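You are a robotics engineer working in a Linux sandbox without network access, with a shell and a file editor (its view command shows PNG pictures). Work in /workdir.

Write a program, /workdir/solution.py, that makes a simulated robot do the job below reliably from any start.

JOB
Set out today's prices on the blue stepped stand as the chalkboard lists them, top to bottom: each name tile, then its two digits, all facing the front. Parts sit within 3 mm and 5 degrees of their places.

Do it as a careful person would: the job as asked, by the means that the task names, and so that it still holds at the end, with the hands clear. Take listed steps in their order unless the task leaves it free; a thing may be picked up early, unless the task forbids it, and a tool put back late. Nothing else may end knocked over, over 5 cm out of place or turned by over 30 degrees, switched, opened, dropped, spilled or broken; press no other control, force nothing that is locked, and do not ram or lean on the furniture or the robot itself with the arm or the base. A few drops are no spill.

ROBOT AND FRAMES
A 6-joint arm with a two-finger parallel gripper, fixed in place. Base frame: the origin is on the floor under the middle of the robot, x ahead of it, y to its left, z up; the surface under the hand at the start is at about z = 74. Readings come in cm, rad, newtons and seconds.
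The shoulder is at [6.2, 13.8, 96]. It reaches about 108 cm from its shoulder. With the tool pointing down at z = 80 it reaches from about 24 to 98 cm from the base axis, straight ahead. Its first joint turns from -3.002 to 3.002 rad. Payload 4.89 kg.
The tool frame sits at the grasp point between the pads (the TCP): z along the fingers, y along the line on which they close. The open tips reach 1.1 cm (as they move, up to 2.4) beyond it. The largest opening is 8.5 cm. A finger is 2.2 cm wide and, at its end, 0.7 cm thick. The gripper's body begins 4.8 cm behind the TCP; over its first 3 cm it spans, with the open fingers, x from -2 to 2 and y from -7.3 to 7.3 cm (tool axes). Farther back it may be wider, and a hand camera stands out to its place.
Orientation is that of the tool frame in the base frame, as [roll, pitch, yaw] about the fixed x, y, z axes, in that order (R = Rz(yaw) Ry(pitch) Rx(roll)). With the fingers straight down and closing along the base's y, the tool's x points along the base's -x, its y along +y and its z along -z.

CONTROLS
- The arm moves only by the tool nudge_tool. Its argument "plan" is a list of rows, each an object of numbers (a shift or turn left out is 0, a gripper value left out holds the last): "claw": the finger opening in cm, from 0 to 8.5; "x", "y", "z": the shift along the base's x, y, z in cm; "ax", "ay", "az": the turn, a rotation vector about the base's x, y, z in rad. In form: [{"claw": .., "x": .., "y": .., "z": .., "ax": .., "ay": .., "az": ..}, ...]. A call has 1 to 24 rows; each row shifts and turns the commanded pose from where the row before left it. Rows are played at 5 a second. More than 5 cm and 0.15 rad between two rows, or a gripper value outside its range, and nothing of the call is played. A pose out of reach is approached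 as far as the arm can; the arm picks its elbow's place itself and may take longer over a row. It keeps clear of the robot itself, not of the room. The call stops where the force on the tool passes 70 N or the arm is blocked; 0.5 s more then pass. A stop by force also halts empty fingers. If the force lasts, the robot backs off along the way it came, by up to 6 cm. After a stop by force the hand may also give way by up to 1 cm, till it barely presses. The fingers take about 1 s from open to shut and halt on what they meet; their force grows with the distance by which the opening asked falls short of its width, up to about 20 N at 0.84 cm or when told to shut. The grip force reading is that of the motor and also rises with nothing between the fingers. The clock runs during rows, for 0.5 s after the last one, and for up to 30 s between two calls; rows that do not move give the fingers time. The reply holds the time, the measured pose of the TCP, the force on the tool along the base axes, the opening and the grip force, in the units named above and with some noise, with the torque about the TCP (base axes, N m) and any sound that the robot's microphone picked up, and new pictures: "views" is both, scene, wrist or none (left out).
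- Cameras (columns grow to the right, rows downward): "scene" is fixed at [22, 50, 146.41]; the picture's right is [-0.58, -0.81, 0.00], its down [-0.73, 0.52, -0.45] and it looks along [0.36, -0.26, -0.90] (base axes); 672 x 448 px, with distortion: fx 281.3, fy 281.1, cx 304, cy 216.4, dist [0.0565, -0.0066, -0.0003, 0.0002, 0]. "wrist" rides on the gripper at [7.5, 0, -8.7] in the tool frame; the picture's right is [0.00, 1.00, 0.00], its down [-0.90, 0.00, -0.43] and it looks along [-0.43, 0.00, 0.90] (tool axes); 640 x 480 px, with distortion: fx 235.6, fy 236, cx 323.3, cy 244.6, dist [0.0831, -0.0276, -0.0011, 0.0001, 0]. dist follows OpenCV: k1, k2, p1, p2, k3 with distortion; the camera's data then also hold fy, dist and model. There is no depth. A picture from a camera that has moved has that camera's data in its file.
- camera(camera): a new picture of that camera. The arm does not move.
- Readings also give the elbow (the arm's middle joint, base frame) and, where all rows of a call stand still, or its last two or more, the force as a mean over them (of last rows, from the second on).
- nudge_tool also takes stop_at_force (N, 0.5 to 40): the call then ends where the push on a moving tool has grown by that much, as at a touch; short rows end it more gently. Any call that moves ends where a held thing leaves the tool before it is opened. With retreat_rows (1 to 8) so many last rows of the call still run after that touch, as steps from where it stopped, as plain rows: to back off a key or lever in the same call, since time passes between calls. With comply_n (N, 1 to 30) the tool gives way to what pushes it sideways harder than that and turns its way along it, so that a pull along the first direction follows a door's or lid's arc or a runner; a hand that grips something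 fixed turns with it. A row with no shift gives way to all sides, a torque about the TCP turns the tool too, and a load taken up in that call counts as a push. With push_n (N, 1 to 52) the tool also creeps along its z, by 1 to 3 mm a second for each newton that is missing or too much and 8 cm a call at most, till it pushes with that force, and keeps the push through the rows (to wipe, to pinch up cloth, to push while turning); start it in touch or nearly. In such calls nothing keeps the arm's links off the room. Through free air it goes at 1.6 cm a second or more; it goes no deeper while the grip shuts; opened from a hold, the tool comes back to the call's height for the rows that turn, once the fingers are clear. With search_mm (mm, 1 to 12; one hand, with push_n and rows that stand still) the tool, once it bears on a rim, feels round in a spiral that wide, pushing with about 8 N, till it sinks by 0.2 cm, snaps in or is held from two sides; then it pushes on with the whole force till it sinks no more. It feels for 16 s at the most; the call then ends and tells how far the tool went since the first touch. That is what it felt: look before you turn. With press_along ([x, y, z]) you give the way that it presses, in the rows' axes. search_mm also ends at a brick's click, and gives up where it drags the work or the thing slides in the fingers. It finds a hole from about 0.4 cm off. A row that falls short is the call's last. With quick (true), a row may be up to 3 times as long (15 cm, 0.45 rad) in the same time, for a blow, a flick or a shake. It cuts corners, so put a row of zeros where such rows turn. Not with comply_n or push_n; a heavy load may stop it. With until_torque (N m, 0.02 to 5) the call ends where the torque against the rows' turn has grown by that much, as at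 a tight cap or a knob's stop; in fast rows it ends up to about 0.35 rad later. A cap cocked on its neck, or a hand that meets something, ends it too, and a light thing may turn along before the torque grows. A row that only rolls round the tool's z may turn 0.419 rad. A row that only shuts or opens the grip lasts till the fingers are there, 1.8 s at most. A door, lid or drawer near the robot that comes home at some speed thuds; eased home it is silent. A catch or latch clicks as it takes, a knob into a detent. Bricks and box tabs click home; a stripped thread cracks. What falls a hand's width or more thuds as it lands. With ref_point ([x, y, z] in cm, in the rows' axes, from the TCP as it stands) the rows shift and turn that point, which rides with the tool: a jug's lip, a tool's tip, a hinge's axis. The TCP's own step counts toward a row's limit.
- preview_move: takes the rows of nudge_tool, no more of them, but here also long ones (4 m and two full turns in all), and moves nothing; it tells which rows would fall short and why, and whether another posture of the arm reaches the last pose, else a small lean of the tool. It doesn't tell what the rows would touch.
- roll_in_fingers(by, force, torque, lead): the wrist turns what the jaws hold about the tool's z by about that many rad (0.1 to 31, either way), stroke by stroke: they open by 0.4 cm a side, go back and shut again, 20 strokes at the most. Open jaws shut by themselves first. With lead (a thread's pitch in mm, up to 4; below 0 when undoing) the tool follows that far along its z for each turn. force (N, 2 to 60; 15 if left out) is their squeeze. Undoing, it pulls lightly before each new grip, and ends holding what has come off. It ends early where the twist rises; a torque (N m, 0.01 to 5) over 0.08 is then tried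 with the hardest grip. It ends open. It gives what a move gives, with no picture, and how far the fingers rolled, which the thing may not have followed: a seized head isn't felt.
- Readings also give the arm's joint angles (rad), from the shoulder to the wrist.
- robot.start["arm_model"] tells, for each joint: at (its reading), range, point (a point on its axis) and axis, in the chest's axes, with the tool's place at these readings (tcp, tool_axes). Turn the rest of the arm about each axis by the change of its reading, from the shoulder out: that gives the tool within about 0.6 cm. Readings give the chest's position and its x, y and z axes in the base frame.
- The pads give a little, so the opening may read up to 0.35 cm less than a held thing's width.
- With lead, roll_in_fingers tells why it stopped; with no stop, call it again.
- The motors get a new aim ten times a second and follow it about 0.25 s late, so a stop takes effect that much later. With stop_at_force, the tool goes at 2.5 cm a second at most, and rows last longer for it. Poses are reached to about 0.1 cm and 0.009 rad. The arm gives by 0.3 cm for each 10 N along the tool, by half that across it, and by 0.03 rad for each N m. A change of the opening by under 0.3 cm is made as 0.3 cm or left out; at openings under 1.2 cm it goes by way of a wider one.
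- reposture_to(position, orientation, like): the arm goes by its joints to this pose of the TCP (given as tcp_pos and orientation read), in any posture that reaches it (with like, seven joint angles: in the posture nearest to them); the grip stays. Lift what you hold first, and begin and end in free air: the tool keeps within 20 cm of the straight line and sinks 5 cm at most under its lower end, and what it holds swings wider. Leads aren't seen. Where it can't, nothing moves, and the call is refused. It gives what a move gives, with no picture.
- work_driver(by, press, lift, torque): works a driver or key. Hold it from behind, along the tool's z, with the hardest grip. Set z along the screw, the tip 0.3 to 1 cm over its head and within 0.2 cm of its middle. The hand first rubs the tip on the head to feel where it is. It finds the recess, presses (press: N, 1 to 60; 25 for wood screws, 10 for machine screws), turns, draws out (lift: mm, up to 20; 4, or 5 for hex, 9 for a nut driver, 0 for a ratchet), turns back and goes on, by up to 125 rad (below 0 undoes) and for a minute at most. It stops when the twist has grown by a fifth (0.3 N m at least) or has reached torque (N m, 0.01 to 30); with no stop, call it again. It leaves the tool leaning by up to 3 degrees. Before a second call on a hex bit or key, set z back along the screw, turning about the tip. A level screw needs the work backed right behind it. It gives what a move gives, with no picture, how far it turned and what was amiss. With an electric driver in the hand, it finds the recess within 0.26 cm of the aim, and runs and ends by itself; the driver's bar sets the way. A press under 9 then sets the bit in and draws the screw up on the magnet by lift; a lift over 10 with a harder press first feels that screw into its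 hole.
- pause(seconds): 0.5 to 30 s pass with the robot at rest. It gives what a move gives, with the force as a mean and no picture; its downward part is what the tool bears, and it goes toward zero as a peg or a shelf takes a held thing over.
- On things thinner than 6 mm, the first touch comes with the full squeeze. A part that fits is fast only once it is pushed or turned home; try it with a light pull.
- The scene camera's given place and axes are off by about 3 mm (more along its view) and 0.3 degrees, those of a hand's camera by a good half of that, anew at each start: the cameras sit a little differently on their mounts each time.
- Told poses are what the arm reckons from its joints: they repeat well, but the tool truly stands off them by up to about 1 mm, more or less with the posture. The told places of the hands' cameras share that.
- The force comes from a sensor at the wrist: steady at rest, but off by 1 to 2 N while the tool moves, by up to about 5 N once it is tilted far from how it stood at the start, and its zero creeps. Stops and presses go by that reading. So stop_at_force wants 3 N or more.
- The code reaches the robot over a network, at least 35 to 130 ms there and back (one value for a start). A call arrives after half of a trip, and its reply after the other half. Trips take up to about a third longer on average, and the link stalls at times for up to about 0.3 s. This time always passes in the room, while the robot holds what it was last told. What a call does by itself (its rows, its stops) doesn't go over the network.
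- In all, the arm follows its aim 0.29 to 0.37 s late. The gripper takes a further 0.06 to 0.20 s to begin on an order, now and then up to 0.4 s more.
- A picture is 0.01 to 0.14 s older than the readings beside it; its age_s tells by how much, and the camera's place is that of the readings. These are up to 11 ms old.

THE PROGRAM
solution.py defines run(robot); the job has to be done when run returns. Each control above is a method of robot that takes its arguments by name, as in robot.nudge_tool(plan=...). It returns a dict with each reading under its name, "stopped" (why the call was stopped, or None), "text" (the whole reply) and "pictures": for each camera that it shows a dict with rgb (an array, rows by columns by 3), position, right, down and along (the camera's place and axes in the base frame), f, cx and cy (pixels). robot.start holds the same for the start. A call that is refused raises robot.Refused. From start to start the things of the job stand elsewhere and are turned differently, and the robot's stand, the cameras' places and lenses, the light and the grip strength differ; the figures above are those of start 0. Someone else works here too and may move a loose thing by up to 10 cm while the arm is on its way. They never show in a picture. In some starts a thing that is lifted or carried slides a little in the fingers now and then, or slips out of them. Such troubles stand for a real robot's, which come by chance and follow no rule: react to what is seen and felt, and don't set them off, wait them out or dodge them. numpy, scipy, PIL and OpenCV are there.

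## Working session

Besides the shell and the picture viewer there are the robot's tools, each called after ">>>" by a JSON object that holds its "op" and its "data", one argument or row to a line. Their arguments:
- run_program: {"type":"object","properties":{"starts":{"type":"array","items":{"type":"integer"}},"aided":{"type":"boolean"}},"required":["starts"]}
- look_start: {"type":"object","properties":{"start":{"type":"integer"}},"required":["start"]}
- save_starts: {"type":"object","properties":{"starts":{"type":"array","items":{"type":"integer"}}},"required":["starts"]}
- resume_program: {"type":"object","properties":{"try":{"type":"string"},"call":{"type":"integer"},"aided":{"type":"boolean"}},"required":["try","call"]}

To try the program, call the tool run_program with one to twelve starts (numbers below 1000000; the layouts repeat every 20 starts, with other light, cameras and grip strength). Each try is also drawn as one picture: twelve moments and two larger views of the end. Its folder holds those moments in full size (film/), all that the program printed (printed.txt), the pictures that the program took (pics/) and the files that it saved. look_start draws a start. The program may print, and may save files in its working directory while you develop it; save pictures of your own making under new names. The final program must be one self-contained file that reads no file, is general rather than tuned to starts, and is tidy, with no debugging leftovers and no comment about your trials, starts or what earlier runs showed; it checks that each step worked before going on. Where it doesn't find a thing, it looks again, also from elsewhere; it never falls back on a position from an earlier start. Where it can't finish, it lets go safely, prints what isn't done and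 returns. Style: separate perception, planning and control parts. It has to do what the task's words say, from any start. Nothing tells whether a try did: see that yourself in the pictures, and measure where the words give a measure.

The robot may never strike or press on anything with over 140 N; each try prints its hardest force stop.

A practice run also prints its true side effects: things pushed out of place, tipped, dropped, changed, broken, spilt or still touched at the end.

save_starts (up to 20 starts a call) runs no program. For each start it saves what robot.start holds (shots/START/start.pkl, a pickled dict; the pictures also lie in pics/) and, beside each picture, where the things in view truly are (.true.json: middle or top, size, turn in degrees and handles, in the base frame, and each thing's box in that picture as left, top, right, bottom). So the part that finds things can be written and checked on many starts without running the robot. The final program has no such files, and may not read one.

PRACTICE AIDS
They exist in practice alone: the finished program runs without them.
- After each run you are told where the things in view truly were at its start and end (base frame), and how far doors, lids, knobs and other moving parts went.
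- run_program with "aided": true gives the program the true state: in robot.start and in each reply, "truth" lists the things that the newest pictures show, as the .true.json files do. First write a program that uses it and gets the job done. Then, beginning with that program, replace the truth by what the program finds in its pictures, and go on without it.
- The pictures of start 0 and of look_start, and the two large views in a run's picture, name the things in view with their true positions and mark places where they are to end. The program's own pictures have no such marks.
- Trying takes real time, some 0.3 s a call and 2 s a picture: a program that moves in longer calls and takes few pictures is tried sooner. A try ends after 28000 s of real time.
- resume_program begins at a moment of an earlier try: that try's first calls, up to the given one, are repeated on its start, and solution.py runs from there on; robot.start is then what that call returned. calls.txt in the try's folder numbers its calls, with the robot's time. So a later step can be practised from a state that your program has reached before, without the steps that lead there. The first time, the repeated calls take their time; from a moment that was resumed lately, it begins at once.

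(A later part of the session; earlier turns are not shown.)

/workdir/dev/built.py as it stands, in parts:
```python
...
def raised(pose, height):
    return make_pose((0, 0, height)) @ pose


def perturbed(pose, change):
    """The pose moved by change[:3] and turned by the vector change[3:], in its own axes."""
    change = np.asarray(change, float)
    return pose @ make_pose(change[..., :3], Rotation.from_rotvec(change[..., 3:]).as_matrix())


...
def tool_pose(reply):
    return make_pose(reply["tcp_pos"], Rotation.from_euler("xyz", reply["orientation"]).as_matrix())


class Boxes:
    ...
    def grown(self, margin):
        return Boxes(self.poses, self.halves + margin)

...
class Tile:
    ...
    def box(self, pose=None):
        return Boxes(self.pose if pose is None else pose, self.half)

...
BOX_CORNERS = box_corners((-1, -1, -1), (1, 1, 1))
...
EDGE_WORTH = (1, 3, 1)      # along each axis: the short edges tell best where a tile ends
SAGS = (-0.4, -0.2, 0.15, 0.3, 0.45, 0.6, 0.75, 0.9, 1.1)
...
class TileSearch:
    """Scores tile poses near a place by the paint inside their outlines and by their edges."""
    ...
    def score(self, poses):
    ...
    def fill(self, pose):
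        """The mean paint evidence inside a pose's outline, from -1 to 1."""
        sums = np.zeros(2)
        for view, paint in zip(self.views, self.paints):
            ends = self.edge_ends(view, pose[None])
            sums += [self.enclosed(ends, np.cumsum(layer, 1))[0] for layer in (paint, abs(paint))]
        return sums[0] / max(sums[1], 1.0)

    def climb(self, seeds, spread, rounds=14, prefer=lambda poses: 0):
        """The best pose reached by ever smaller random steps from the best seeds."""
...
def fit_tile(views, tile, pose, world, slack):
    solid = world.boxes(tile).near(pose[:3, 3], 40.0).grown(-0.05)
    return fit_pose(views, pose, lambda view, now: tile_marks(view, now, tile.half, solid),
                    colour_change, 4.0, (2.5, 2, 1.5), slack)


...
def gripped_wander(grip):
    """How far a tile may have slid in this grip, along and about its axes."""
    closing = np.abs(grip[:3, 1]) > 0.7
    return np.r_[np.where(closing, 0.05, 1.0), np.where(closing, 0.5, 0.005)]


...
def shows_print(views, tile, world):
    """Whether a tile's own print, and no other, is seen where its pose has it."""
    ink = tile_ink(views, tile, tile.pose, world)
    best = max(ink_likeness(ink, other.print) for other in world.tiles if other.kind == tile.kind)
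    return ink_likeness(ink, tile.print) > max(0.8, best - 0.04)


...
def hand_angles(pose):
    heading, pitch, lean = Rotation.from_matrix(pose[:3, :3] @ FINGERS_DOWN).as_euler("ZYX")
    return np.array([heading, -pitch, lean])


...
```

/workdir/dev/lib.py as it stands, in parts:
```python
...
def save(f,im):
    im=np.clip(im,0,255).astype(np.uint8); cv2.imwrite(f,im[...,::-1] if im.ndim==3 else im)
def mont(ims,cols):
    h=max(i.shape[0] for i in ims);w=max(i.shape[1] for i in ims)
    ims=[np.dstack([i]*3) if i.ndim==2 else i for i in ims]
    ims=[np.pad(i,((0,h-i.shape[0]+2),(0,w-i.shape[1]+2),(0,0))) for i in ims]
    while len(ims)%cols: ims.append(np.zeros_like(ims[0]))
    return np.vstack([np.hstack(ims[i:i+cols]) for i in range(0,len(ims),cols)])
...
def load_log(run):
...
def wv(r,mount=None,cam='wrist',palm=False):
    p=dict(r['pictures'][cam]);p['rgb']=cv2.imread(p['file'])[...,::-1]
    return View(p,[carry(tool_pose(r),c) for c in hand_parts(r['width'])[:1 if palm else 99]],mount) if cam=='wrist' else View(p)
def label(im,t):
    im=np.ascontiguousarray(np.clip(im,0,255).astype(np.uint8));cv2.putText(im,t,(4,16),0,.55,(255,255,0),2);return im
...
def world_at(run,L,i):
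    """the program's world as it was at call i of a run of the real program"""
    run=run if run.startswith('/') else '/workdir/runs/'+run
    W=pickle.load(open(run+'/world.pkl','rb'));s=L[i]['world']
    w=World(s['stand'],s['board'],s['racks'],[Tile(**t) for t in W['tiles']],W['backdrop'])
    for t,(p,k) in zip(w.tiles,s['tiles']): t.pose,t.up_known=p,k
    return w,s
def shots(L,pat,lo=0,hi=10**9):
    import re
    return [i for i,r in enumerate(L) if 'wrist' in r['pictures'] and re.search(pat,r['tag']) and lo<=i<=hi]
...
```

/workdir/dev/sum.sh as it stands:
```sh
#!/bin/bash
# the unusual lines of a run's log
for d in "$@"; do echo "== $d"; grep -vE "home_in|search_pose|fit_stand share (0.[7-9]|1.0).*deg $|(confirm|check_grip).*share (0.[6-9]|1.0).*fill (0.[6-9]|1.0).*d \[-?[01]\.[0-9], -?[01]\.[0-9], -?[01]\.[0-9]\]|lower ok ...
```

```bash
cd /workdir && cat > dev/sum2.sh <<'E'
#!/bin/bash
for d in "$@"; do echo "== $d"; N=400 W=${W:-170} dev/sum.sh $d | grep -vE "^==|fit_board|fit_rack .* 3 views share 0.[7-9]|linear_sum|mount|prices are|shows_print.*0.8[0-9] True" | head -${N:-30}; done
E
chmod +x dev/sum2.sh; dev/sum2.sh runs/016_start1{5,6,7} runs/016_start2{0,1,2,3}
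```

```text
== runs/016_start15
  [59] lower FAILED d [-0.3, 0.2, -12.9]mm [-0.3, -0.0, -0.0]deg F [-0.1, 0.3, -0.2] 
  [257] lower FAILED d [0.5, 0.1, -13.0]mm [-0.1, -0.1, -0.2]deg F [0.1, 0.1, -0.8] 
END clock 525.0 calls 317
== runs/016_start16
  [253] lower FAILED d [0.0, 0.0, -12.8]mm [-0.3, -0.1, 0.3]deg F [-0.8, -1.0, -1.1] 
  [277] lower FAILED d [-0.3, 0.6, -12.0]mm [0.2, -0.0, -0.3]deg F [0.1, 0.2, 0.0] 
END clock 552.0 calls 316
== runs/016_start17
  [197] lower FAILED d [0.5, 0.5, -11.3]mm [0.0, 0.2, -0.0]deg F [0.3, -0.2, -0.9] 
  [206] feel_for_slot chest axes: [[1.0, 0.0, 0.0], [0.0, 1.0, 0.0], [0.0, 0.0, 1.0]] 
  [256] track_tile try_to_set/check_grip n3(0, 0) share 0.79 n61 fill 0.45 d [-0.3, 0.0, 1.4]mm [-0.3, -1.0, -0.0]deg 
END clock 548.8 calls 319
== runs/016_start20
  [39] track_tile try_to_set/check_grip n1(4, 0) share 0.82 n63 fill 0.99 d [-0.4, 0.1, -2.5]mm [-0.0, -0.6, -0.0]deg 0.6s
  [151] lower FAILED d [0.4, -0.2, -13.6]mm [-0.0, -0.2, -0.1]deg F [-0.4, 0.3, -1.5] 
  [191] track_tile try_to_set/check_grip d12(2, 2) share 0.80 n44 fill 1.00 d [0.8, -0.1, 2.1]mm [0.1, 0.3, 0.0]deg 0.6s
  [222] track_tile try_to_set/check_grip d6(1, 1) share 0.80 n44 fill 0.99 d [0.1, -0.3, -5.1]mm [0.0, 0.7, 0.0]deg 
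  [286] track_tile release/confirm d9(0, 1) share 0.86 n38 fill 0.57 d [-0.3, -0.9, 0.0]mm [0.0, 0.0, -0.7]deg 
END clock 520.9 calls 317
== runs/016_start21
  [55] track_tile try_to_set/check_grip d15(4, 1) share 0.76 n42 fill 0.99 d [-0.3, -0.1, -2.0]mm [-0.0, -1.7, -0.0]deg 0.5s
    [87] STOP ut/bring/transfer/set_down/try_to_set/go 153.9 stopped in row 5: the held thing left the tool; the commanded pose is  [60.04, 6.99, 88.59] [0.3, -0.2, 0.5] 
  [90] stray_places [(0.87, [72.0, 6.0, 77.0])] 
  [96] solve_tile n5(3, 0) 3 views share 0.64 n150 fill 0.64 (70.51,8.72,77.44,y-76.6,up[0.0, -0.1, -1.0]) gap -0.03 1.2s
  [96] orient_tile (70.51,8.72,77.44,y-76.6,up[0.0, 0.1, 1.0]) True [0.0, 0.0, 0.26, 0.74] 
  [96] next_move MOVE dir n5(3, 0) t=170.6 from (70.51,8.72,77.44,y-76.6,up[0.0, 0.1, 1.0]) known True w1.4 o2.4 side 1.0 tilt 6 to None 
  [98] track_tile come_to/confirm n5(3, 0) share 0.86 n66 fill 0.91 d [-0.1, -2.5, -0.4]mm [-5.0, 0.3, 0.3]deg 
  [112] lower FAILED d [0.1, 0.1, -13.2]mm [-0.1, -0.1, 0.0]deg F [-0.3, 0.4, -0.3] 
  [138] lower FAILED d [0.4, -0.3, -12.4]mm [-0.1, -0.3, -0.0]deg F [-0.6, -0.1, 0.4] 
  [296] lower FAILED d [0.3, 0.3, -13.6]mm [0.0, -0.1, -0.0]deg F [-0.2, 0.0, -0.3] 
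    [330] STOP set_out/bring/transfer/take 524.0 stopped in row 4: the held thing left the tool; the commanded pose is  [55.29, -39.98, 88.58] [0.1, 0.1, -0.2] 0.0
END clock 595.7 calls 372
== runs/016_start22
  [81] track_tile try_to_set/check_grip n5(3, 0) share 0.86 n66 fill 0.88 d [0.7, -0.2, -4.3]mm [-0.0, -0.5, -0.1]deg 0.5s
  [115] track_tile try_to_set/check_grip d7(3, 2) share 0.76 n42 fill 0.89 d [1.1, -0.1, -2.0]mm [0.1, 1.0, -0.0]deg 0.5s
  [167] track_tile try_to_set/check_grip d12(2, 2) share 0.76 n42 fill 1.00 d [1.8, -0.2, 2.2]mm [0.3, 1.2, 0.0]deg 0.5s
    [224] STOP ut/bring/transfer/set_down/try_to_set/go 387.7 stopped in row 5: the held thing left the tool; the commanded pose is  [68.68, 9.53, 88.59] [0.3, 0.4, 0.1] 
  [227] stray_places [(1.18, [73.0, -5.0, 75.0]), (1.17, [75.0, -2.0, 75.0])] 
  [233] solve_tile d15(1, 2) 3 views share 0.89 n164 fill 0.98 (74.22,-2.98,74.76,y144.4,up[-0.03, 1.0, -0.0]) gap 0.00 1.4s
  [233] orient_tile (74.22,-2.98,74.70,y-35.6,up[0.0, 1.0, 0.0]) False [0.0, 0.0, 0.0, 0.0] 
  [233] next_move MOVE reg d15(1, 2) t=406.8 from (74.22,-2.98,74.70,y-35.6,up[0.0, 1.0, 0.0]) known False w3.6 o5.4 side 0.0 tilt 52 to (35.90,29.20,76.80,y-20.0,U) 0.8s
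  [244] track_tile try_to_set/check_grip d15(1, 2) share 0.79 n38 fill -0.76 BAD d [0.5, -2.8, -1.1]mm [-0.6, -0.0, -0.0]deg 0.5s
  [249] track_tile release/confirm d15(1, 2) share 0.76 n42 fill 0.91 d [0.1, -2.7, 0.0]mm [0.0, 0.0, 6.4]deg 
  [249] orient_tile (35.82,28.94,76.80,y-13.6,U) False [0.0, 0.0, 0.0, 0.0] 
  [250] orient_tile (35.82,28.94,76.80,y-13.6,U) False [0.0, 0.0, 0.0, 0.0] 
  [252] orient_tile (35.82,28.94,76.80,y-13.6,U) False [0.0, 0.0, 0.0, 0.01] 
  [252] next_move MOVE reg d15(1, 2) t=453.3 from (35.82,28.94,76.80,y-13.6,U) known False w3.6 o5.4 side 0.0 tilt 0 to (33.78,27.08,76.80,y-20.0,U) 2.9s
  [270] orient_tile (33.80,27.06,76.80,y-20.4,U) False [0.0, 0.0, 0.0, 0.0] 
  [272] orient_tile (33.80,27.06,76.80,y-20.4,U) True [0.94, 0.35, 0.0, 0.0] 
  [272] next_move MOVE dir d15(1, 2) t=489.5 from (33.80,27.06,76.80,y-20.4,U) known True w1.4 o3.4 side 1.0 tilt 0 to None 
  [323] track_tile try_to_set/check_grip d9(0, 1) share 0.78 n43 fill 1.00 d [0.3, -0.1, -3.5]mm [-0.0, -1.6, -0.0]deg 0.5s
END clock 637.4 calls 360
== runs/016_start23
  [39] lower FAILED d [0.3, -0.2, -13.0]mm [-0.0, -0.0, 0.3]deg F [0.5, -0.8, -0.1] 
  [152] lower FAILED d [0.3, -0.2, -13.1]mm [-0.1, 0.2, 0.2]deg F [0.2, -0.3, -0.4] 
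  [173] track_tile try_to_set/check_grip d13(2, 1) share 0.82 n45 fill 1.00 d [0.7, -0.2, -4.4]mm [-0.0, -1.1, -0.2]deg 0.5s
  [214] lower FAILED d [-0.1, 0.8, -13.4]mm [0.3, 0.4, 0.0]deg F [0.2, 0.0, -0.9] 
  [223] feel_for_slot chest axes: [[1.0, 0.0, 0.0001], [0.0, 1.0, 0.0001], [-0.0001, -0.0001, 1.0]] 
  [239] track_tile try_to_set/check_grip d6(1, 1) share 0.76 n42 fill 1.00 d [0.2, -0.3, -2.0]mm [-0.0, -0.8, -0.0]deg 0.5s
  [244] lower FAILED d [-0.0, -0.1, -12.5]mm [0.2, 0.1, -0.6]deg F [0.4, -1.0, 0.1] 
  [279] track_tile try_to_set/check_grip n3(0, 0) share 0.77 n59 fill 0.54 d [0.6, -0.5, 1.0]mm [0.0, -0.4, -0.1]deg 0.5s
  [281] lower FAILED d [0.8, -0.2, -12.9]mm [0.1, -0.3, 0.1]deg F [0.3, 0.3, -1.4] 
  [290] feel_for_slot chest axes: [[1.0, 0.0, 0.0001], [0.0, 1.0, 0.0], [-0.0001, 0.0, 1.0]] 
END clock 595.3 calls 343
```

```bash
cd /workdir && N=75 dev/sum2.sh runs/016_start2{4,5,6}
```

```text
== runs/016_start24
  [59] track_tile try_to_set/check_grip d16(4, 1) share 0.73 n40 fill 0.99 d [-1.1, -0.2, -4.8]mm [0.0, -0.4, -0.0]deg 0.5s
    [74] STOP ut/bring/transfer/set_down/try_to_set/go 135.5 stopped in row 15: the held thing left the tool; the commanded pose is [76.15, 38.64, 95.35] [0.7, -0.7, 0.0]
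  [77] stray_places [] 
  [82] stray_places [(1.11, [52.0, 25.0, 75.0]), (1.11, [57.0, 24.0, 75.0])] 
  [82] stray_places [(1.1, [53.0, 23.0, 75.0]), (1.08, [57.0, 25.0, 75.0]), (0.49, [88.0, 73.0, 75.0])] 
  [88] solve_tile d14(4, 2) 3 views share 0.87 n163 fill 1.00 (54.52,23.84,74.72,y93.0,up[-0.06, 1.0, 0.01]) gap -0.10 1.5s
  [88] orient_tile (54.52,23.84,74.70,y93.1,up[-0.0, 1.0, 0.0]) False [0.0, 0.0, 0.0, 0.0] 
  [88] next_move MOVE reg d14(4, 2) t=167.8 from (54.52,23.84,74.70,y93.1,up[-0.0, 1.0, 0.0]) known False w3.6 o5.4 side 0.0 tilt 45 to (53.54,18.55,76.80,y100.0,U) 1.1s
  [99] track_tile try_to_set/check_grip d14(4, 2) share 0.94 n32 fill 0.31 d [0.4, 0.4, -0.1]mm [-0.1, 0.0, -0.0]deg 
  [106] orient_tile (53.45,18.43,76.80,y100.0,U) False [0.0, 0.0, 0.0, 0.0] 
  [109] orient_tile (53.45,18.43,76.80,y100.0,U) True [0.94, 0.38, 0.0, 0.0] 
  [109] next_move MOVE dir d14(4, 2) t=207.9 from (53.45,18.43,76.80,y100.0,U) known True w1.4 o3.4 side 1.0 tilt 0 to None 
  [275] track_tile try_to_set/check_grip d15(1, 2) share 0.85 n47 fill 1.00 d [-0.4, -0.0, -2.7]mm [-0.3, -0.6, -0.0]deg 
END clock 603.9 calls 352
== runs/016_start25
  [39] track_tile try_to_set/check_grip n1(4, 0) share 0.79 n61 fill 0.94 d [-0.3, -0.6, 2.0]mm [0.1, -0.6, 0.1]deg 0.6s
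  [41] lower FAILED d [0.0, 0.3, -12.4]mm [0.0, -0.1, -0.0]deg F [-0.3, 0.1, -0.5] 
  [153] lower FAILED d [0.4, 0.7, -13.1]mm [0.2, -0.1, 0.1]deg F [0.3, 0.5, 0.2] 
  [258] track_tile try_to_set/check_grip n3(0, 0) share 0.75 n58 fill 0.52 d [0.3, -0.3, 0.8]mm [0.1, -0.4, -0.1]deg 
  [260] lower FAILED d [-0.1, 0.7, -12.8]mm [-0.0, 0.0, 0.4]deg F [-0.6, 0.3, -0.2] 
  [263] track_tile try_to_set/check_grip n3(0, 0) share 0.81 n62 fill 0.52 d [-0.1, -0.0, 0.3]mm [0.1, -0.1, 0.0]deg 0.5s
END clock 516.9 calls 314
== runs/016_start26
    [55] STOP ut/bring/transfer/set_down/try_to_set/go 107.5 stopped in row 14: the held thing left the tool; the commanded pose is [63.88, -11.97, 93.13] [-0.1, -0.3, 0.
  [58] stray_places [(0.7, [49.0, -13.0, 75.0]), (0.87, [51.0, -9.0, 75.0]), (0.79, [52.0, -13.0, 75.0])] 
  [64] solve_tile d15(4, 1) 3 views share 0.85 n158 fill 1.00 (50.34,-11.12,74.72,y-172.6,up[0.0, 1.0, -0.0]) gap 0.01 1.3s
  [64] orient_tile (50.34,-11.12,74.70,y-172.6,up[0.0, -1.0, 0.0]) True [0.0, 0.0, 0.4, 0.94] 
  [64] next_move MOVE reg d15(4, 1) t=124.2 from (50.34,-11.12,74.70,y-172.6,up[0.0, -1.0, 0.0]) known True w5.6 o7.4 side 1.0 tilt 0 to (37.94,-9.81,74.70,y-180.0,up[0.0
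  [83] next_move MOVE reg d15(4, 1) t=153.4 from (37.95,-9.81,74.70,y-179.9,up[0.0, -1.0, 0.0]) known True w3.6 o5.4 side 0.0 tilt 45 to (37.93,-14.81,76.80,y-180.0,U) 1.
  [91] track_tile try_to_set/check_grip d15(4, 1) share 0.53 n29 fill 0.72 d [-0.1, 19.6, -14.6]mm [-73.0, -0.3, -0.5]deg 
  [91] can_set NO 
  [91] can_set NO 
  [91] parking_spot (40.93,-14.82,74.70,y-180.0,up[0.0, -1.0, 0.0]) 
  [93] track_tile try_to_set/check_grip d15(4, 1) share 0.62 n30 fill 0.93 d [-0.2, -14.9, -9.7]mm [53.8, -0.0, 0.3]deg 
  [99] next_move MOVE reg d15(4, 1) t=184.0 from (40.85,-14.63,74.70,y179.9,up[-0.0, -1.0, 0.0]) known True w3.6 o5.4 side 0.0 tilt 45 to (40.93,-14.82,76.80,y-60.0,U) 0.
    [106] STOP ut/bring/transfer/set_down/try_to_set/go 195.6 stopped in row 3: the held thing left the tool; the commanded pose is  [40.69, -15.07, 84.6] [-0.1, -1.8, 0.
  [109] stray_places [(0.96, [39.0, -16.0, 75.0]), (1.15, [41.0, -13.0, 75.0])] 
  [115] solve_tile d15(4, 1) 3 views share 0.88 n162 fill 1.00 (41.40,-14.74,74.73,y154.0,up[-0.01, -1.0, -0.01]) gap -0.01 1.3s
  [115] orient_tile (41.40,-14.74,74.70,y154.0,up[-0.0, -1.0, -0.0]) True [0.94, 0.41, 0.0, 0.0] 
  [115] next_move DRAG freeing_drag d15(4, 1) from (41.40,-14.74,74.70,y154.0,up[-0.0, -1.0, -0.0]) by [0.  2.7 0. ] 
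  [125] stray_places [(0.97, [39.0, -13.0, 75.0]), (1.16, [41.0, -10.0, 75.0])] 
  [131] solve_tile d15(4, 1) 3 views share 0.85 n158 fill 1.00 (41.45,-12.00,74.70,y154.1,up[-0.01, 1.0, 0.02]) gap -0.07 1.3s
  [131] orient_tile (41.45,-12.00,74.70,y154.1,up[-0.0, -1.0, -0.0]) True [0.0, 0.0, 0.4, 0.95] 
  [131] next_move MOVE reg d15(4, 1) t=246.7 from (41.45,-12.00,74.70,y154.1,up[-0.0, -1.0, -0.0]) known True w3.6 o5.4 side 0.0 tilt 53 to (40.93,-14.82,76.80,y-60.0,U) 
    [141] STOP ut/bring/transfer/set_down/try_to_set/go 269.9 stopped in row 13: the held thing left the tool; the commanded pose is [40.39, -13.91, 83.5] [0.1, -1.4, -0.
  [144] stray_places [(1.18, [40.0, -15.0, 75.0])] 
  [150] solve_tile d15(4, 1) 3 views share 0.87 n161 fill 1.00 (41.30,-16.58,74.77,y-148.7,up[0.07, 1.0, -0.01]) gap -0.08 1.3s
  [150] orient_tile (41.30,-16.58,74.77,y-148.7,up[0.07, -1.0, 0.01]) True [0.0, 0.0, 0.39, 0.94] 
  [150] next_move MOVE reg d15(4, 1) t=286.0 from (41.30,-16.58,74.77,y-148.7,up[0.07, -1.0, 0.01]) known True w5.6 o7.4 side 1.0 tilt 4 to (40.93,-14.82,74.70,y-180.0,up
  [163] next_move MOVE reg d15(4, 1) t=309.2 from (40.89,-14.88,74.70,y-179.9,up[0.0, -1.0, 0.0]) known True w3.6 o5.4 side 0.0 tilt 45 to (40.93,-14.82,76.80,y-60.0,U) 0
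  [175] track_tile try_to_set/check_grip d15(4, 1) share 0.73 n35 fill 0.98 d [-0.1, 17.2, -26.6]mm [71.9, -0.4, -0.4]deg 
  [181] lower FAILED d [-6.0, -0.0, 10.1]mm [-0.1, 0.2, 0.2]deg F [-0.6, 0.1, -1.0] 
  [184] track_tile try_to_set/check_grip d15(4, 1) share 0.58 n28 fill 1.00 d [0.1, 19.6, 26.6]mm [-60.2, 0.2, 0.3]deg 
  [189] track_tile release/confirm d15(4, 1) share 0.31 n17 fill 0.20 BAD d [1.0, 8.9, 0.0]mm [0.0, 0.0, -1.0]deg 
  [191] stray_places [(1.18, [41.0, -14.0, 75.0])] 
  [197] solve_tile d15(4, 1) 3 views share 0.95 n176 fill 1.00 (43.45,-13.38,74.74,y120.3,up[-0.02, 1.0, 0.01]) gap -0.01 1.2s
  [197] orient_tile (43.45,-13.38,74.70,y-59.7,up[0.0, -1.0, 0.0]) True [0.0, 0.0, 0.94, 0.38] 
  [197] next_move MOVE reg d15(4, 1) t=371.6 from (43.45,-13.38,74.70,y-59.7,up[0.0, -1.0, 0.0]) known True w3.6 o5.4 side 0.0 tilt 45 to (40.93,-14.82,76.80,y-60.0,U) 0.
  [208] track_tile try_to_set/check_grip d15(4, 1) share 0.71 n34 fill 0.99 d [-0.7, 15.4, -26.3]mm [71.5, -0.1, -0.1]deg 
  [214] lower FAILED d [-4.7, 0.2, 9.1]mm [0.3, -0.3, 0.1]deg F [-0.5, 0.3, -0.8] 
  [217] track_tile try_to_set/check_grip d15(4, 1) share 0.92 n44 fill 1.00 d [0.5, -0.7, -5.1]mm [0.1, 0.1, -0.1]deg 
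  [222] lower FAILED d [-4.7, 0.2, 9.7]mm [-0.1, -0.1, -0.0]deg F [-0.4, 0.3, -1.0] 
  [225] track_tile try_to_set/check_grip d15(4, 1) share 0.71 n34 fill 1.00 d [0.1, 20.2, 30.0]mm [-61.1, -0.1, 0.5]deg 
  [231] track_tile release/confirm d15(4, 1) share 1.00 n55 fill 1.00 d [0.3, -2.1, 0.0]mm [0.0, 0.0, 0.0]deg 
  [231] next_move MOVE dir d15(4, 1) t=426.4 from (40.76,-14.95,76.80,y-60.0,U) known True w1.4 o3.4 side 1.0 tilt 0 to None 
  [256] track_tile try_to_set/check_grip d14(4, 2) share 0.82 n45 fill 0.98 d [0.5, -0.2, -3.9]mm [0.0, -0.3, -0.1]deg 0.5s
  [308] track_tile try_to_set/check_grip d7(3, 2) share 0.91 n50 fill 0.82 d [-1.2, -0.3, -2.3]mm [-0.0, -0.2, -0.1]deg 0.5s
  [363] track_tile try_to_set/check_grip d12(2, 2) share 0.85 n47 fill 1.00 d [0.1, -0.2, -5.3]mm [0.0, 1.0, 0.1]deg 
  [470] lower FAILED d [-0.0, -0.2, -7.1]mm [0.0, 0.2, -0.2]deg F [-0.6, -1.2, 0.9] 
  [473] track_tile try_to_set/check_grip d6(0, 2) share 0.85 n47 fill 1.00 d [-0.2, 0.2, -7.2]mm [-0.0, -0.4, -0.0]deg 0.5s
END clock 866.1 calls 497
```

```bash
cd /workdir && cat dev/t44.py; python - <<'E'
import sys;sys.path.insert(0,'dev')
from lib import *
L=load_log('016_start26')
for i in list(range(83,108))+list(range(133,142))+list(range(166,184)):
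    r=L[i];print(i,r['tag'][-32:],r['clock'],r['tcp_pos'],np.degrees(hand_angles(tool_pose(r))).round(0),r['width'],r['grip_force'],r['wrist_force'],'P' if r['pictures'] else '',len(r['kw'].get('plan',[])))
E
```

```text
from slide import *
ims=[]
for a in sys.argv[1:]:
    r,s_,i=map(int,a.split(':'));run=f'{r:03d}_start{s_}';L=load_log(run)
    w,s=world_at(run,L,i);t=w.tiles[s['cur']];v=wv(L[i],s['mount'],palm=True);tool=tool_pose(L[i])
    side=np.sign(s['grip'][0,0]);g=make_pose((0,0,3.3),np.diag([side,-side,-1.]));e=tool@np.linalg.inv(g)
    p,f,sc=fit_held(v,t,e,w,g)
    k,y0,y1=(3,165,395) if t.kind=='name' else (4,205,377)
    im=np.ascontiguousarray(cv2.resize(v.image[y0:y1,300:350],None,fx=k,fy=k,interpolation=cv2.INTER_CUBIC).clip(0,255).astype(np.uint8))
    for q,col,x in((e,(255,0,0),.75),(f.pose,(0,255,255),-.75)):
        for c in BOX_CORNERS[BOX_CORNERS[:,1]>0]:
            px=(v.project(carry(q,c*(t.half-.05)*(1,0,1)))+.5-(300,y0))*k-.5
            cv2.line(im,(0 if x>0 else im.shape[1]-30,int(round(px[1]))),(30 if x>0 else im.shape[1],int(round(px[1]))),col,1)
    ims.append(label(im,a))
save('m.png',np.hstack([np.pad(i,((0,692-i.shape[0]),(0,3),(0,0))) for i in ims]))
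83 /bring/transfer/set_down/release 153.4 [37.96, -9.83, 82.66] [ 0. -1.  0.] 7.39 0.1 [0.1, -0.3, 0.0] P 1
84 t/bring/transfer/take/come_to/go 159.1 [37.98, -14.9, 80.92] [-90. -45.  -0.] 5.4 0.1 [0.2, -2.4, 0.7]  18
85 _out/bring/transfer/take/come_to 160.0 [37.98, -14.88, 80.92] [-90. -45.  -0.] 5.4 0.1 [0.6, -2.2, 0.7] P 1
86 ng/transfer/take/come_to/home_in 161.6 [37.92, -12.7, 78.78] [-90. -45.  -0.] 5.4 0.1 [0.0, -2.7, 0.9]  3
87 _out/bring/transfer/take/come_to 163.9 [37.87, -10.56, 76.62] [-90. -45.  -0.] 5.4 0.1 [0.2, -2.8, 1.1]  8
88 /bring/transfer/take/set_fingers 165.4 [37.87, -10.58, 76.64] [-90. -45.  -0.] 3.6 33.8 [0.4, -2.6, 1.3]  1
89 set_out/bring/transfer/take 166.9 [37.87, -10.56, 85.07] [-90. -45.  -0.] 3.6 30.8 [0.5, -2.5, -0.7]  4
90 /transfer/set_down/try_to_set/go 170.2 [37.93, -12.96, 81.32] [-90.  45.   0.] 3.6 34.3 [-0.5, 0.6, 0.0]  13
91 r/set_down/try_to_set/check_grip 171.2 [37.94, -12.97, 81.3] [-90.  45.   0.] 3.6 33.1 [-0.2, 0.7, 0.0] P 1
92 /transfer/set_down/try_to_set/go 173.0 [40.87, -11.74, 82.23] [-91.  28.   1.] 3.6 34.0 [0.0, 0.1, -0.3]  3
93 r/set_down/try_to_set/check_grip 173.9 [40.86, -11.76, 82.22] [-91.  28.   1.] 3.6 34.2 [-0.3, -0.3, -0.5] P 1
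94 et_down/try_to_set/lower/home_in 176.8 [40.93, -14.99, 78.85] [-91. -26.   0.] 3.6 34.0 [0.0, -2.1, 0.7]  8
95 et_down/try_to_set/lower/home_in 177.7 [40.9, -14.99, 78.92] [-91. -26.   0.] 3.6 33.7 [0.2, -1.8, 0.5]  1
96 ansfer/set_down/try_to_set/lower 180.1 [40.87, -14.98, 77.65] [-91. -26.   0.] 3.6 33.9 [0.5, -2.0, 1.3]  9
97 _down/release/let_go/set_fingers 181.5 [40.87, -14.98, 77.65] [-91. -26.   0.] 5.35 0.0 [0.0, -1.6, 0.6]  1
98 transfer/set_down/release/let_go 183.1 [40.77, -17.58, 83.07] [-90. -26.   0.] 5.35 0.0 [0.4, -1.9, 0.4]  4
99 /bring/transfer/set_down/release 184.0 [40.78, -17.56, 83.04] [-90. -26.   0.] 5.35 0.1 [0.2, -1.6, 0.2] P 1
100 t/bring/transfer/take/come_to/go 186.5 [40.81, -19.23, 80.82] [-90. -45.   0.] 5.35 0.0 [0.5, -2.2, 1.3]  3
101 _out/bring/transfer/take/come_to 187.4 [40.8, -19.21, 80.83] [-90. -45.   0.] 5.35 0.0 [0.0, -2.0, 0.9] P 1
102 ng/transfer/take/come_to/home_in 189.0 [40.85, -17.07, 78.72] [-90. -45.  -0.] 5.35 0.1 [0.1, -2.7, 1.2]  3
103 _out/bring/transfer/take/come_to 191.3 [40.85, -14.95, 76.51] [-90. -45.  -0.] 5.35 0.0 [0.0, -2.6, 0.8]  8
104 /bring/transfer/take/set_fingers 192.9 [40.85, -14.96, 76.53] [-90. -45.  -0.] 3.6 33.6 [0.0, -2.5, 1.1]  1
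105 set_out/bring/transfer/take 194.4 [40.81, -14.95, 85.03] [-90. -45.  -0.] 3.6 33.8 [0.4, -2.7, 0.2]  4
106 /transfer/set_down/try_to_set/go 195.6 [40.69, -15.07, 84.6] [-78. -36.  -0.] 0.0 18.9 [-0.1, -1.8, 0.7]  24
107 set_out/bring/transfer/set_down 196.6 [40.68, -15.0, 87.63] [-78. -36.  -0.] 0.0 27.3 [-0.1, -2.0, -0.5]  1
133 t/bring/transfer/take/come_to/go 257.1 [38.86, -17.17, 80.07] [-116.  -53.    0.] 5.4 0.1 [0.7, -2.4, 1.7]  9
134 _out/bring/transfer/take/come_to 258.0 [38.85, -17.14, 80.07] [-116.  -53.   -0.] 5.4 0.0 [0.7, -2.2, 1.5] P 1
135 ng/transfer/take/come_to/home_in 259.6 [39.85, -14.99, 78.19] [-116.  -53.   -0.] 5.4 0.2 [0.6, -2.9, 1.3]  3
136 ng/transfer/take/come_to/home_in 260.5 [39.95, -15.03, 78.21] [-116.  -53.   -0.] 5.4 0.2 [0.1, -2.9, 1.2]  1
137 ng/transfer/take/come_to/home_in 261.4 [40.01, -14.94, 78.2] [-116.  -53.   -0.] 5.4 0.0 [0.2, -3.3, 2.1]  1
138 _out/bring/transfer/take/come_to 263.7 [41.05, -12.8, 76.36] [-116.  -53.   -0.] 5.4 0.0 [0.8, -2.9, 1.1]  8
139 /bring/transfer/take/set_fingers 265.2 [41.05, -12.81, 76.37] [-115.  -53.   -0.] 3.6 33.8 [0.8, -2.9, 0.8]  1
140 set_out/bring/transfer/take 266.7 [41.02, -12.78, 84.91] [-115.  -53.   -0.] 3.6 33.5 [0.5, -2.5, 0.9]  4
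141 /transfer/set_down/try_to_set/go 269.9 [40.39, -13.91, 83.5] [-58. -17.  -0.] 0.0 19.0 [0.1, -1.4, -0.6]  24
166 ng/transfer/take/come_to/home_in 317.1 [40.81, -17.72, 78.78] [-90. -45.   0.] 5.4 0.0 [0.2, -2.6, 0.3]  3
167 ng/transfer/take/come_to/home_in 318.0 [40.89, -17.8, 78.77] [-90. -45.   0.] 5.4 0.1 [0.0, -2.5, 0.4]  1
168 ng/transfer/take/come_to/home_in 318.9 [40.89, -17.8, 78.78] [-90. -45.   0.] 5.4 0.0 [0.0, -2.8, 0.4]  1
169 ng/transfer/take/come_to/home_in 319.8 [40.85, -17.65, 78.78] [-90. -45.   0.] 5.4 0.0 [0.0, -2.5, 0.2]  1
170 _out/bring/transfer/take/come_to 322.1 [40.86, -15.52, 76.61] [-90. -45.   0.] 5.4 0.1 [0.4, -2.6, 0.4]  8
171 /bring/transfer/take/set_fingers 323.7 [40.86, -15.53, 76.63] [-90. -45.   0.] 3.6 33.7 [0.1, -2.5, 0.6]  1
172 set_out/bring/transfer/take 325.2 [40.88, -15.53, 85.2] [-90. -45.   0.] 3.6 34.0 [0.2, -1.8, -0.3]  4
173 /transfer/set_down/try_to_set/go 330.7 [39.62, -15.56, 82.05] [ 9. 29. -0.] 3.6 33.6 [0.5, -1.6, 0.8]  24
174 /transfer/set_down/try_to_set/go 332.4 [39.38, -15.57, 81.36] [30. 45.  0.] 3.6 33.6 [0.8, -2.3, 1.1]  5
175 r/set_down/try_to_set/check_grip 333.4 [39.4, -15.58, 81.37] [30. 45.  0.] 3.6 33.8 [1.1, -2.1, 1.1] P 1
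176 et_down/try_to_set/lower/home_in 336.6 [42.99, -13.54, 82.88] [ 30. -27.   1.] 3.6 33.9 [-0.8, -0.2, -1.0]  10
177 et_down/try_to_set/lower/home_in 337.5 [42.79, -13.73, 82.9] [ 30. -27.   1.] 3.6 33.9 [-0.9, 0.6, -1.3]  1
178 et_down/try_to_set/lower/home_in 338.4 [42.79, -13.72, 82.89] [ 30. -27.   1.] 3.6 34.0 [-0.8, 0.0, -1.6]  1
179 et_down/try_to_set/lower/home_in 339.3 [42.88, -13.79, 82.84] [ 30. -27.   1.] 3.6 33.4 [-1.0, 0.0, -1.3]  1
180 ansfer/set_down/try_to_set/lower 341.9 [42.85, -13.77, 81.12] [ 30. -27.   1.] 3.6 34.2 [-0.9, 0.8, -0.7]  9
181 ansfer/set_down/try_to_set/lower 343.6 [42.84, -13.76, 80.11] [ 30. -27.   1.] 3.6 34.0 [-0.6, 0.1, -1.0]  5
182 ing/transfer/set_down/try_to_set 344.9 [42.79, -13.75, 82.58] [ 30. -27.   1.] 3.6 33.5 [-1.1, 0.0, -1.5]  3
183 /transfer/set_down/try_to_set/go 345.8 [42.81, -13.76, 85.64] [ 30. -27.   1.] 3.6 33.5 [-1.2, 0.1, -1.6]  1
```

```bash
cd /workdir && sed -n '70,200p' dev/lib.py | cut -c1-220; python - <<'E'
import sys;sys.path.insert(0,'dev')
from lib import *
ims=[]
for run,ids in (('016_start26',(85,91,93,175,184,208,217,225)),('016_start24',(99,)),('016_start22',(244,))):
    L=load_log(run)
    for i in ids:
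        v=wv(L[i]);im=cv2.resize(v.image[150:400,200:450],None,fx=1.3,fy=1.3,interpolation=cv2.INTER_CUBIC)
        ims.append(label(im,f'{run[-2:]}:{i} tilt {np.degrees(hand_angles(tool_pose(L[i]))[1]):.0f}'))
save('dev/m.png',mont(ims,5))
E
```

```text
def draw_box(im,v,pose,half,col=(0,255,255),k=1,off=(0,0)):
    px=(v.project(carry(pose,BOX_CORNERS*half))+.5-off)*k-.5
    for a,b in BOX_EDGES: cv2.line(im,tuple(np.round(px[a]*16).astype(int).tolist()),tuple(np.round(px[b]*16).astype(int).tolist()),col,1,cv2.LINE_AA,4)
def crop(v,place,r=70,k=2,im=None):
    c=np.round(v.project(place)).astype(int)-r
    im=v.image if im is None else im
    if im.ndim==2: im=np.dstack([im]*3)
    out=cv2.warpAffine(np.clip(im,0,255).astype(np.uint8),np.array([[1.,0,-c[0]],[0,1,-c[1]]]),(2*r,2*r))
    return cv2.resize(out,None,fx=k,fy=k,interpolation=cv2.INTER_CUBIC),c
NAMES=['tomato','eight','five','cassava','four','two','lime','seven','zero','onion','five','eight','orange','three','five']
def sync(w,r,last={}):
    """bring the model's upright tiles to the truth of this reply"""
    T=[t for t in r['truth'] if 'tile' in t['name'] and 'rack' not in t['name']]
    free=[]
    for q in T:
        same=[t for t in w.tiles if t.name==q['name'] and t.pose is not None and np.linalg.norm(t.pose[:3,3]-q['centre'])<.6]
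        if not same: free.append(q)
    return free
def world_at(run,L,i):
    """the program's world as it was at call i of a run of the real program"""
    run=run if run.startswith('/') else '/workdir/runs/'+run
    W=pickle.load(open(run+'/world.pkl','rb'));s=L[i]['world']
    w=World(s['stand'],s['board'],s['racks'],[Tile(**t) for t in W['tiles']],W['backdrop'])
    for t,(p,k) in zip(w.tiles,s['tiles']): t.pose,t.up_known=p,k
    return w,s
def shots(L,pat,lo=0,hi=10**9):
    import re
    return [i for i,r in enumerate(L) if 'wrist' in r['pictures'] and re.search(pat,r['tag']) and lo<=i<=hi]
def inkim(a): return np.where(np.isnan(a)[...,None],(80,0,80),np.nan_to_num(a)[...,None]*255*np.ones(3))
```

View /workdir/dev/m.png

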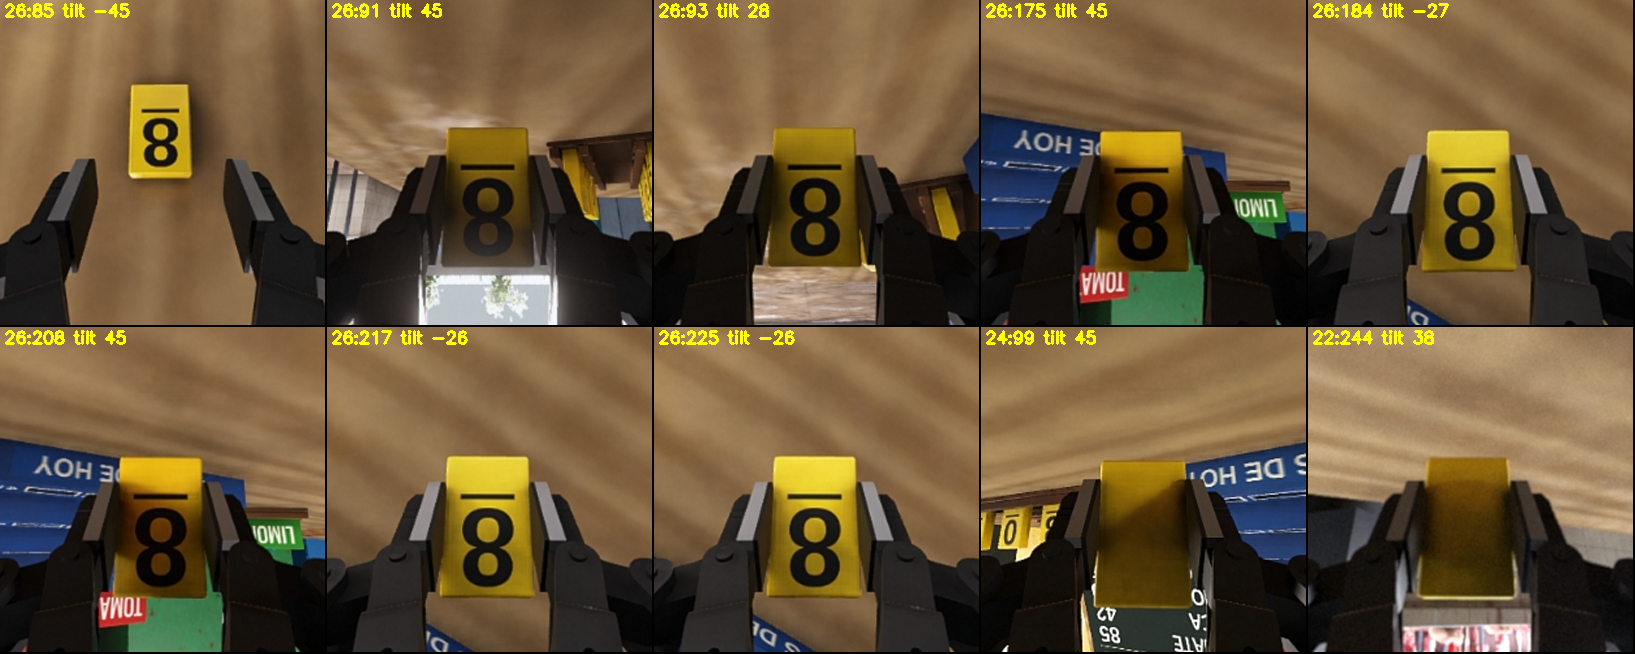

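```bash
cd /workdir && cat > dev/t50.py <<'E'
from lib import *
def cands(views, tile, expected, world, wander, sags=()):
    wander = np.array(wander, float); corners = BOX_CORNERS * tile.half
    def distance(poses):
        moves = (poses - expected)[:, :3] @ np.c_[corners, np.ones(8)].T
        return np.linalg.norm(moves, axis=1).mean(1)
    search = TileSearch(views, tile, world, expected[:3, 3], 9.0, tile.box(expected).grown(0.15))
    random = np.random.default_rng(0)
    steps = random.normal(size=(1200, 6)) * wander * random.choice([0.1, 0.4, 1.0], (1200, 1))
    found = search.climb(perturbed(expected, steps), 0.3 * wander, 12, lambda poses: -0.4 * distance(poses))
    slack = np.minimum(wander, [0.2] * 3 + [0.04] * 3)
    fits = [fit_tile(views, tile, pose, world, slack) for pose in [expected, found] + [raised(expected, -sag) for sag in sags]]
    fits = [fit_tile(views, tile, fit.pose, world, slack) for fit in fits]
    poses = np.array([fit.pose for fit in fits])
    sup=np.array([np.abs(fit.marks[:, 1]).sum(0) @ EDGE_WORTH for fit in fits]);sc=search.score(poses);d=distance(poses)
    tot=sup+sc-np.minimum(9*d,4)
    for k in sorted({0,1,int(tot.argmax())}):
        e=np.linalg.inv(expected)@poses[k]
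        print('   ',k,f'sup {sup[k]:.0f} score {sc[k]:.1f} dist {d[k]:.2f} share {fits[k].share:.2f} fill {search.fill(poses[k]):.2f}',(e[:3,3]*10).round(1),np.degrees(Rotation.from_matrix(e[:3,:3]).as_rotvec()).round(1),'<' if k==tot.argmax() else '')
if __name__=='__main__':
  import re
  for run in sorted(glob.glob('/workdir/runs/01[346]_*')):
    if not os.path.exists(run+'/log.pkl'): continue
    L=load_log(run)
    for i in shots(L,'check_grip'):
        s=L[i]['world'];g=s['grip']
        if abs(g[1,1])>.9 and g[2,2]<-.99: continue
        w,s=world_at(run,L,i);t=w.tiles[s['cur']];v=wv(L[i],s['mount'],palm=True);tool=tool_pose(L[i])
        print(run[-12:],i,t.kind,'closing',np.abs(g[:3,1]).argmax())
        cands([v],t,tool@np.linalg.inv(g),w,gripped_wander(g),SAGS)
E
cd dev && python t50.py
```

```text
s/013_start2 313 name closing 2
    0 sup 31 score 45.6 dist 0.10 share 0.55 fill 0.72 [ 0.4 -0.  -0.2] [-0.  -0.1 -1. ] 
    1 sup 38 score 48.5 dist 0.31 share 0.68 fill 0.77 [-0.8 -2.8 -0.7] [-0.3 -0.1 -1.6] <
s/013_start2 319 name closing 2
    0 sup 28 score 45.3 dist 0.04 share 0.50 fill 0.71 [-0.3 -0.2  0.2] [ 0.   0.  -0.1] 
    1 sup 32 score 44.4 dist 0.44 share 0.70 fill 0.78 [-3.5 -2.7 -0.2] [-0.4 -0.  -0.8] 
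    4 sup 33 score 47.1 dist 0.22 share 0.59 fill 0.74 [-1.3 -1.7 -0.1] [ 0.  -0.   0.8] <
s/013_start2 337 name closing 1
    0 sup 87 score 25.5 dist 0.04 share 0.84 fill 0.99 [0.  0.3 0.2] [-0.  -0.2  0. ] <
    1 sup 87 score 25.5 dist 0.04 share 0.84 fill 0.99 [0.  0.3 0.2] [-0.  -0.2  0. ] 
s/013_start2 343 name closing 1
    0 sup 83 score 22.0 dist 0.06 share 0.79 fill 0.94 [-0.3 -0.4 -0.2] [-0.1  0.2  0. ] <
    1 sup 61 score 21.3 dist 0.07 share 0.97 fill 0.96 [ 0.1 -0.4 -0.5] [-0.1  0.3  0.1] 
s/013_start2 854 name closing 2
    0 sup 86 score 11.9 dist 0.13 share 0.75 fill 0.36 [-0.   1.3 -0. ] [-0.   0.  -0.1] 
    1 sup 43 score 21.8 dist 1.14 share 0.79 fill 1.00 [-1.3 -8.9 -0.5] [ -0.1  -0.4 -12.7] 
    4 sup 93 score 12.0 dist 0.15 share 0.81 fill 0.36 [ 0.9  1.2 -0.3] [ 0.  -0.   0.3] <
s/013_start2 860 name closing 2
    0 sup 88 score 11.6 dist 0.03 share 0.75 fill 0.36 [-0.2  0.1  0.2] [ 0.  0. -0.] 
    1 sup 47 score 23.2 dist 1.17 share 0.79 fill 1.00 [ -1.5 -10.2   0.3] [ -0.   -0.1 -12.8] 
    5 sup 98 score 8.6 dist 0.08 share 0.88 fill 0.32 [-0.2  0.6  0.2] [-0.   0.  -0.8] <
s/013_start2 876 name closing 1
    0 sup 93 score 24.3 dist 0.24 share 0.93 fill 0.97 [ 2.3 -0.3 -0.1] [ 0. -0.  0.] <
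    1 sup 57 score 24.8 dist 0.28 share 0.85 fill 1.00 [ 1.  -0.  -2.3] [-0.2 -2.2 -0.1] 
s/013_start2 880 name closing 1
    0 sup 93 score 24.2 dist 0.04 share 0.93 fill 0.99 [0.3 0.2 0.1] [ 0.  -0.2  0. ] <
    1 sup 79 score 24.2 dist 0.04 share 0.73 fill 1.00 [-0.2  0.2 -0.1] [ 0.1  0.2 -0. ] 
/014_start19 312 digit closing 0
    0 sup 64 score 13.8 dist 0.24 share 0.75 fill 1.00 [ 0.   0.7 -2.3] [0.6 0.  0. ] 
    1 sup 62 score 14.4 dist 0.25 share 0.71 fill 1.00 [ 0.1  0.3 -2.4] [ 1.3 -0.   0.2] 
    5 sup 68 score 13.6 dist 0.25 share 0.83 fill 1.00 [ 0.   0.7 -2.4] [0.4 0.  0. ] <
/016_start22 244 digit closing 0
    0 sup 66 score -14.5 dist 0.31 share 0.79 fill -0.76 [ 0.5 -2.9 -1.1] [-0.3 -0.  -0. ] 
    1 sup 14 score 0.1 dist 4.11 share 0.36 fill 0.11 [ -0.2  -8.8 -26.9] [-64.2   0.1   0.2] 
    4 sup 66 score -14.6 dist 0.30 share 0.79 fill -0.76 [ 0.5 -2.8 -1.1] [-0.6 -0.  -0. ] <
/016_start22 263 digit closing 0
    0 sup 76 score 21.9 dist 0.11 share 0.87 fill 0.96 [-0.2  0.3 -0.9] [-1.  -0.1 -0. ] <
    1 sup 75 score 21.3 dist 0.13 share 0.85 fill 0.95 [-0.2  0.5 -0.8] [-1.8 -0.1 -0. ] 
/016_start24 99 digit closing 0
    0 sup 32 score 7.4 dist 0.06 share 0.94 fill 0.31 [ 0.4  0.4 -0.1] [-0.1  0.  -0. ] <
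    1 sup 28 score 8.2 dist 0.26 share 0.82 fill 0.31 [ 0.6  1.6 -0.3] [ 4.7 -0.  -0.1] 
/016_start26 75 digit closing 2
    0 sup 84 score 19.5 dist 0.15 share 0.97 fill 0.70 [-1.1  1.  -0. ] [ 0.1 -0.1  1. ] <
    1 sup 79 score 19.4 dist 0.14 share 0.88 fill 0.70 [-1.   0.3 -0. ] [-0.   0.  -2.8] 
/016_start26 91 digit closing 0
    0 sup 25 score -1.2 dist 0.07 share 0.74 fill -0.07 [-0.2  0.1 -0.6] [ 0.1 -0.   0. ] 
    1 sup 49 score 9.8 dist 3.53 share 0.53 fill 0.72 [ -0.1  19.6 -14.6] [-73.   -0.3  -0.5] <
/016_start26 93 digit closing 0
    0 sup 52 score 15.1 dist 0.11 share 0.55 fill 0.99 [-0.  -0.7 -0.8] [ 0.5 -0.  -0. ] 
    1 sup 58 score 22.4 dist 2.68 share 0.62 fill 0.93 [ -0.2 -14.9  -9.7] [53.8 -0.   0.3] <
/016_start26 158 digit closing 2
    0 sup 76 score 20.9 dist 0.09 share 0.83 fill 0.73 [-0.7  0.4 -0.3] [-0.   0.   1.2] 
    1 sup 77 score 21.0 dist 0.10 share 0.84 fill 0.73 [-0.8  0.4 -0.3] [-0.1 -0.1  1.3] 
    4 sup 82 score 20.6 dist 0.18 share 0.93 fill 0.73 [-0.9  1.1 -0.3] [-0.   0.   4.1] <
/016_start26 175 digit closing 0
    0 sup 28 score -4.1 dist 0.18 share 0.82 fill -0.23 [-0.2  1.5  0.9] [ 0.5 -0.  -0. ] 
    1 sup 49 score 8.1 dist 4.60 share 0.73 fill 0.98 [ -0.1  17.2 -26.6] [71.9 -0.4 -0.4] <
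/016_start26 184 digit closing 0
    0 sup 50 score 10.2 dist 0.07 share 0.75 fill 1.00 [-0.1 -0.6 -0.4] [-0.2 -0.   0.1] 
    1 sup 54 score 31.4 dist 4.36 share 0.58 fill 1.00 [ 0.1 19.6 26.6] [-60.2   0.2   0.3] <
/016_start26 208 digit closing 0
    0 sup 27 score -2.5 dist 0.13 share 0.79 fill -0.20 [-0.   1.2  0.7] [ 0.2  0.1 -0. ] 
    1 sup 44 score 7.8 dist 4.51 share 0.71 fill 0.99 [ -0.7  15.4 -26.3] [71.5 -0.1 -0.1] <
/016_start26 217 digit closing 0
    0 sup 49 score 9.3 dist 0.07 share 0.73 fill 1.00 [-0.1 -0.6 -0.2] [ 0.  -0.  -0.1] 
    1 sup 41 score 31.5 dist 4.38 share 0.56 fill 0.99 [-0.3 19.7 26.2] [-61.8  -0.   -0.2] 
    6 sup 72 score 9.6 dist 0.51 share 0.92 fill 1.00 [ 0.5 -0.7 -5.1] [ 0.1  0.1 -0.1] <
/016_start26 225 digit closing 0
    0 sup 71 score 10.1 dist 0.04 share 0.90 fill 1.00 [ 0.  -0.1 -0.4] [-0. -0. -0.] 
    1 sup 62 score 32.9 dist 4.62 share 0.71 fill 1.00 [ 0.1 20.2 30. ] [-61.1  -0.1   0.5] <
```

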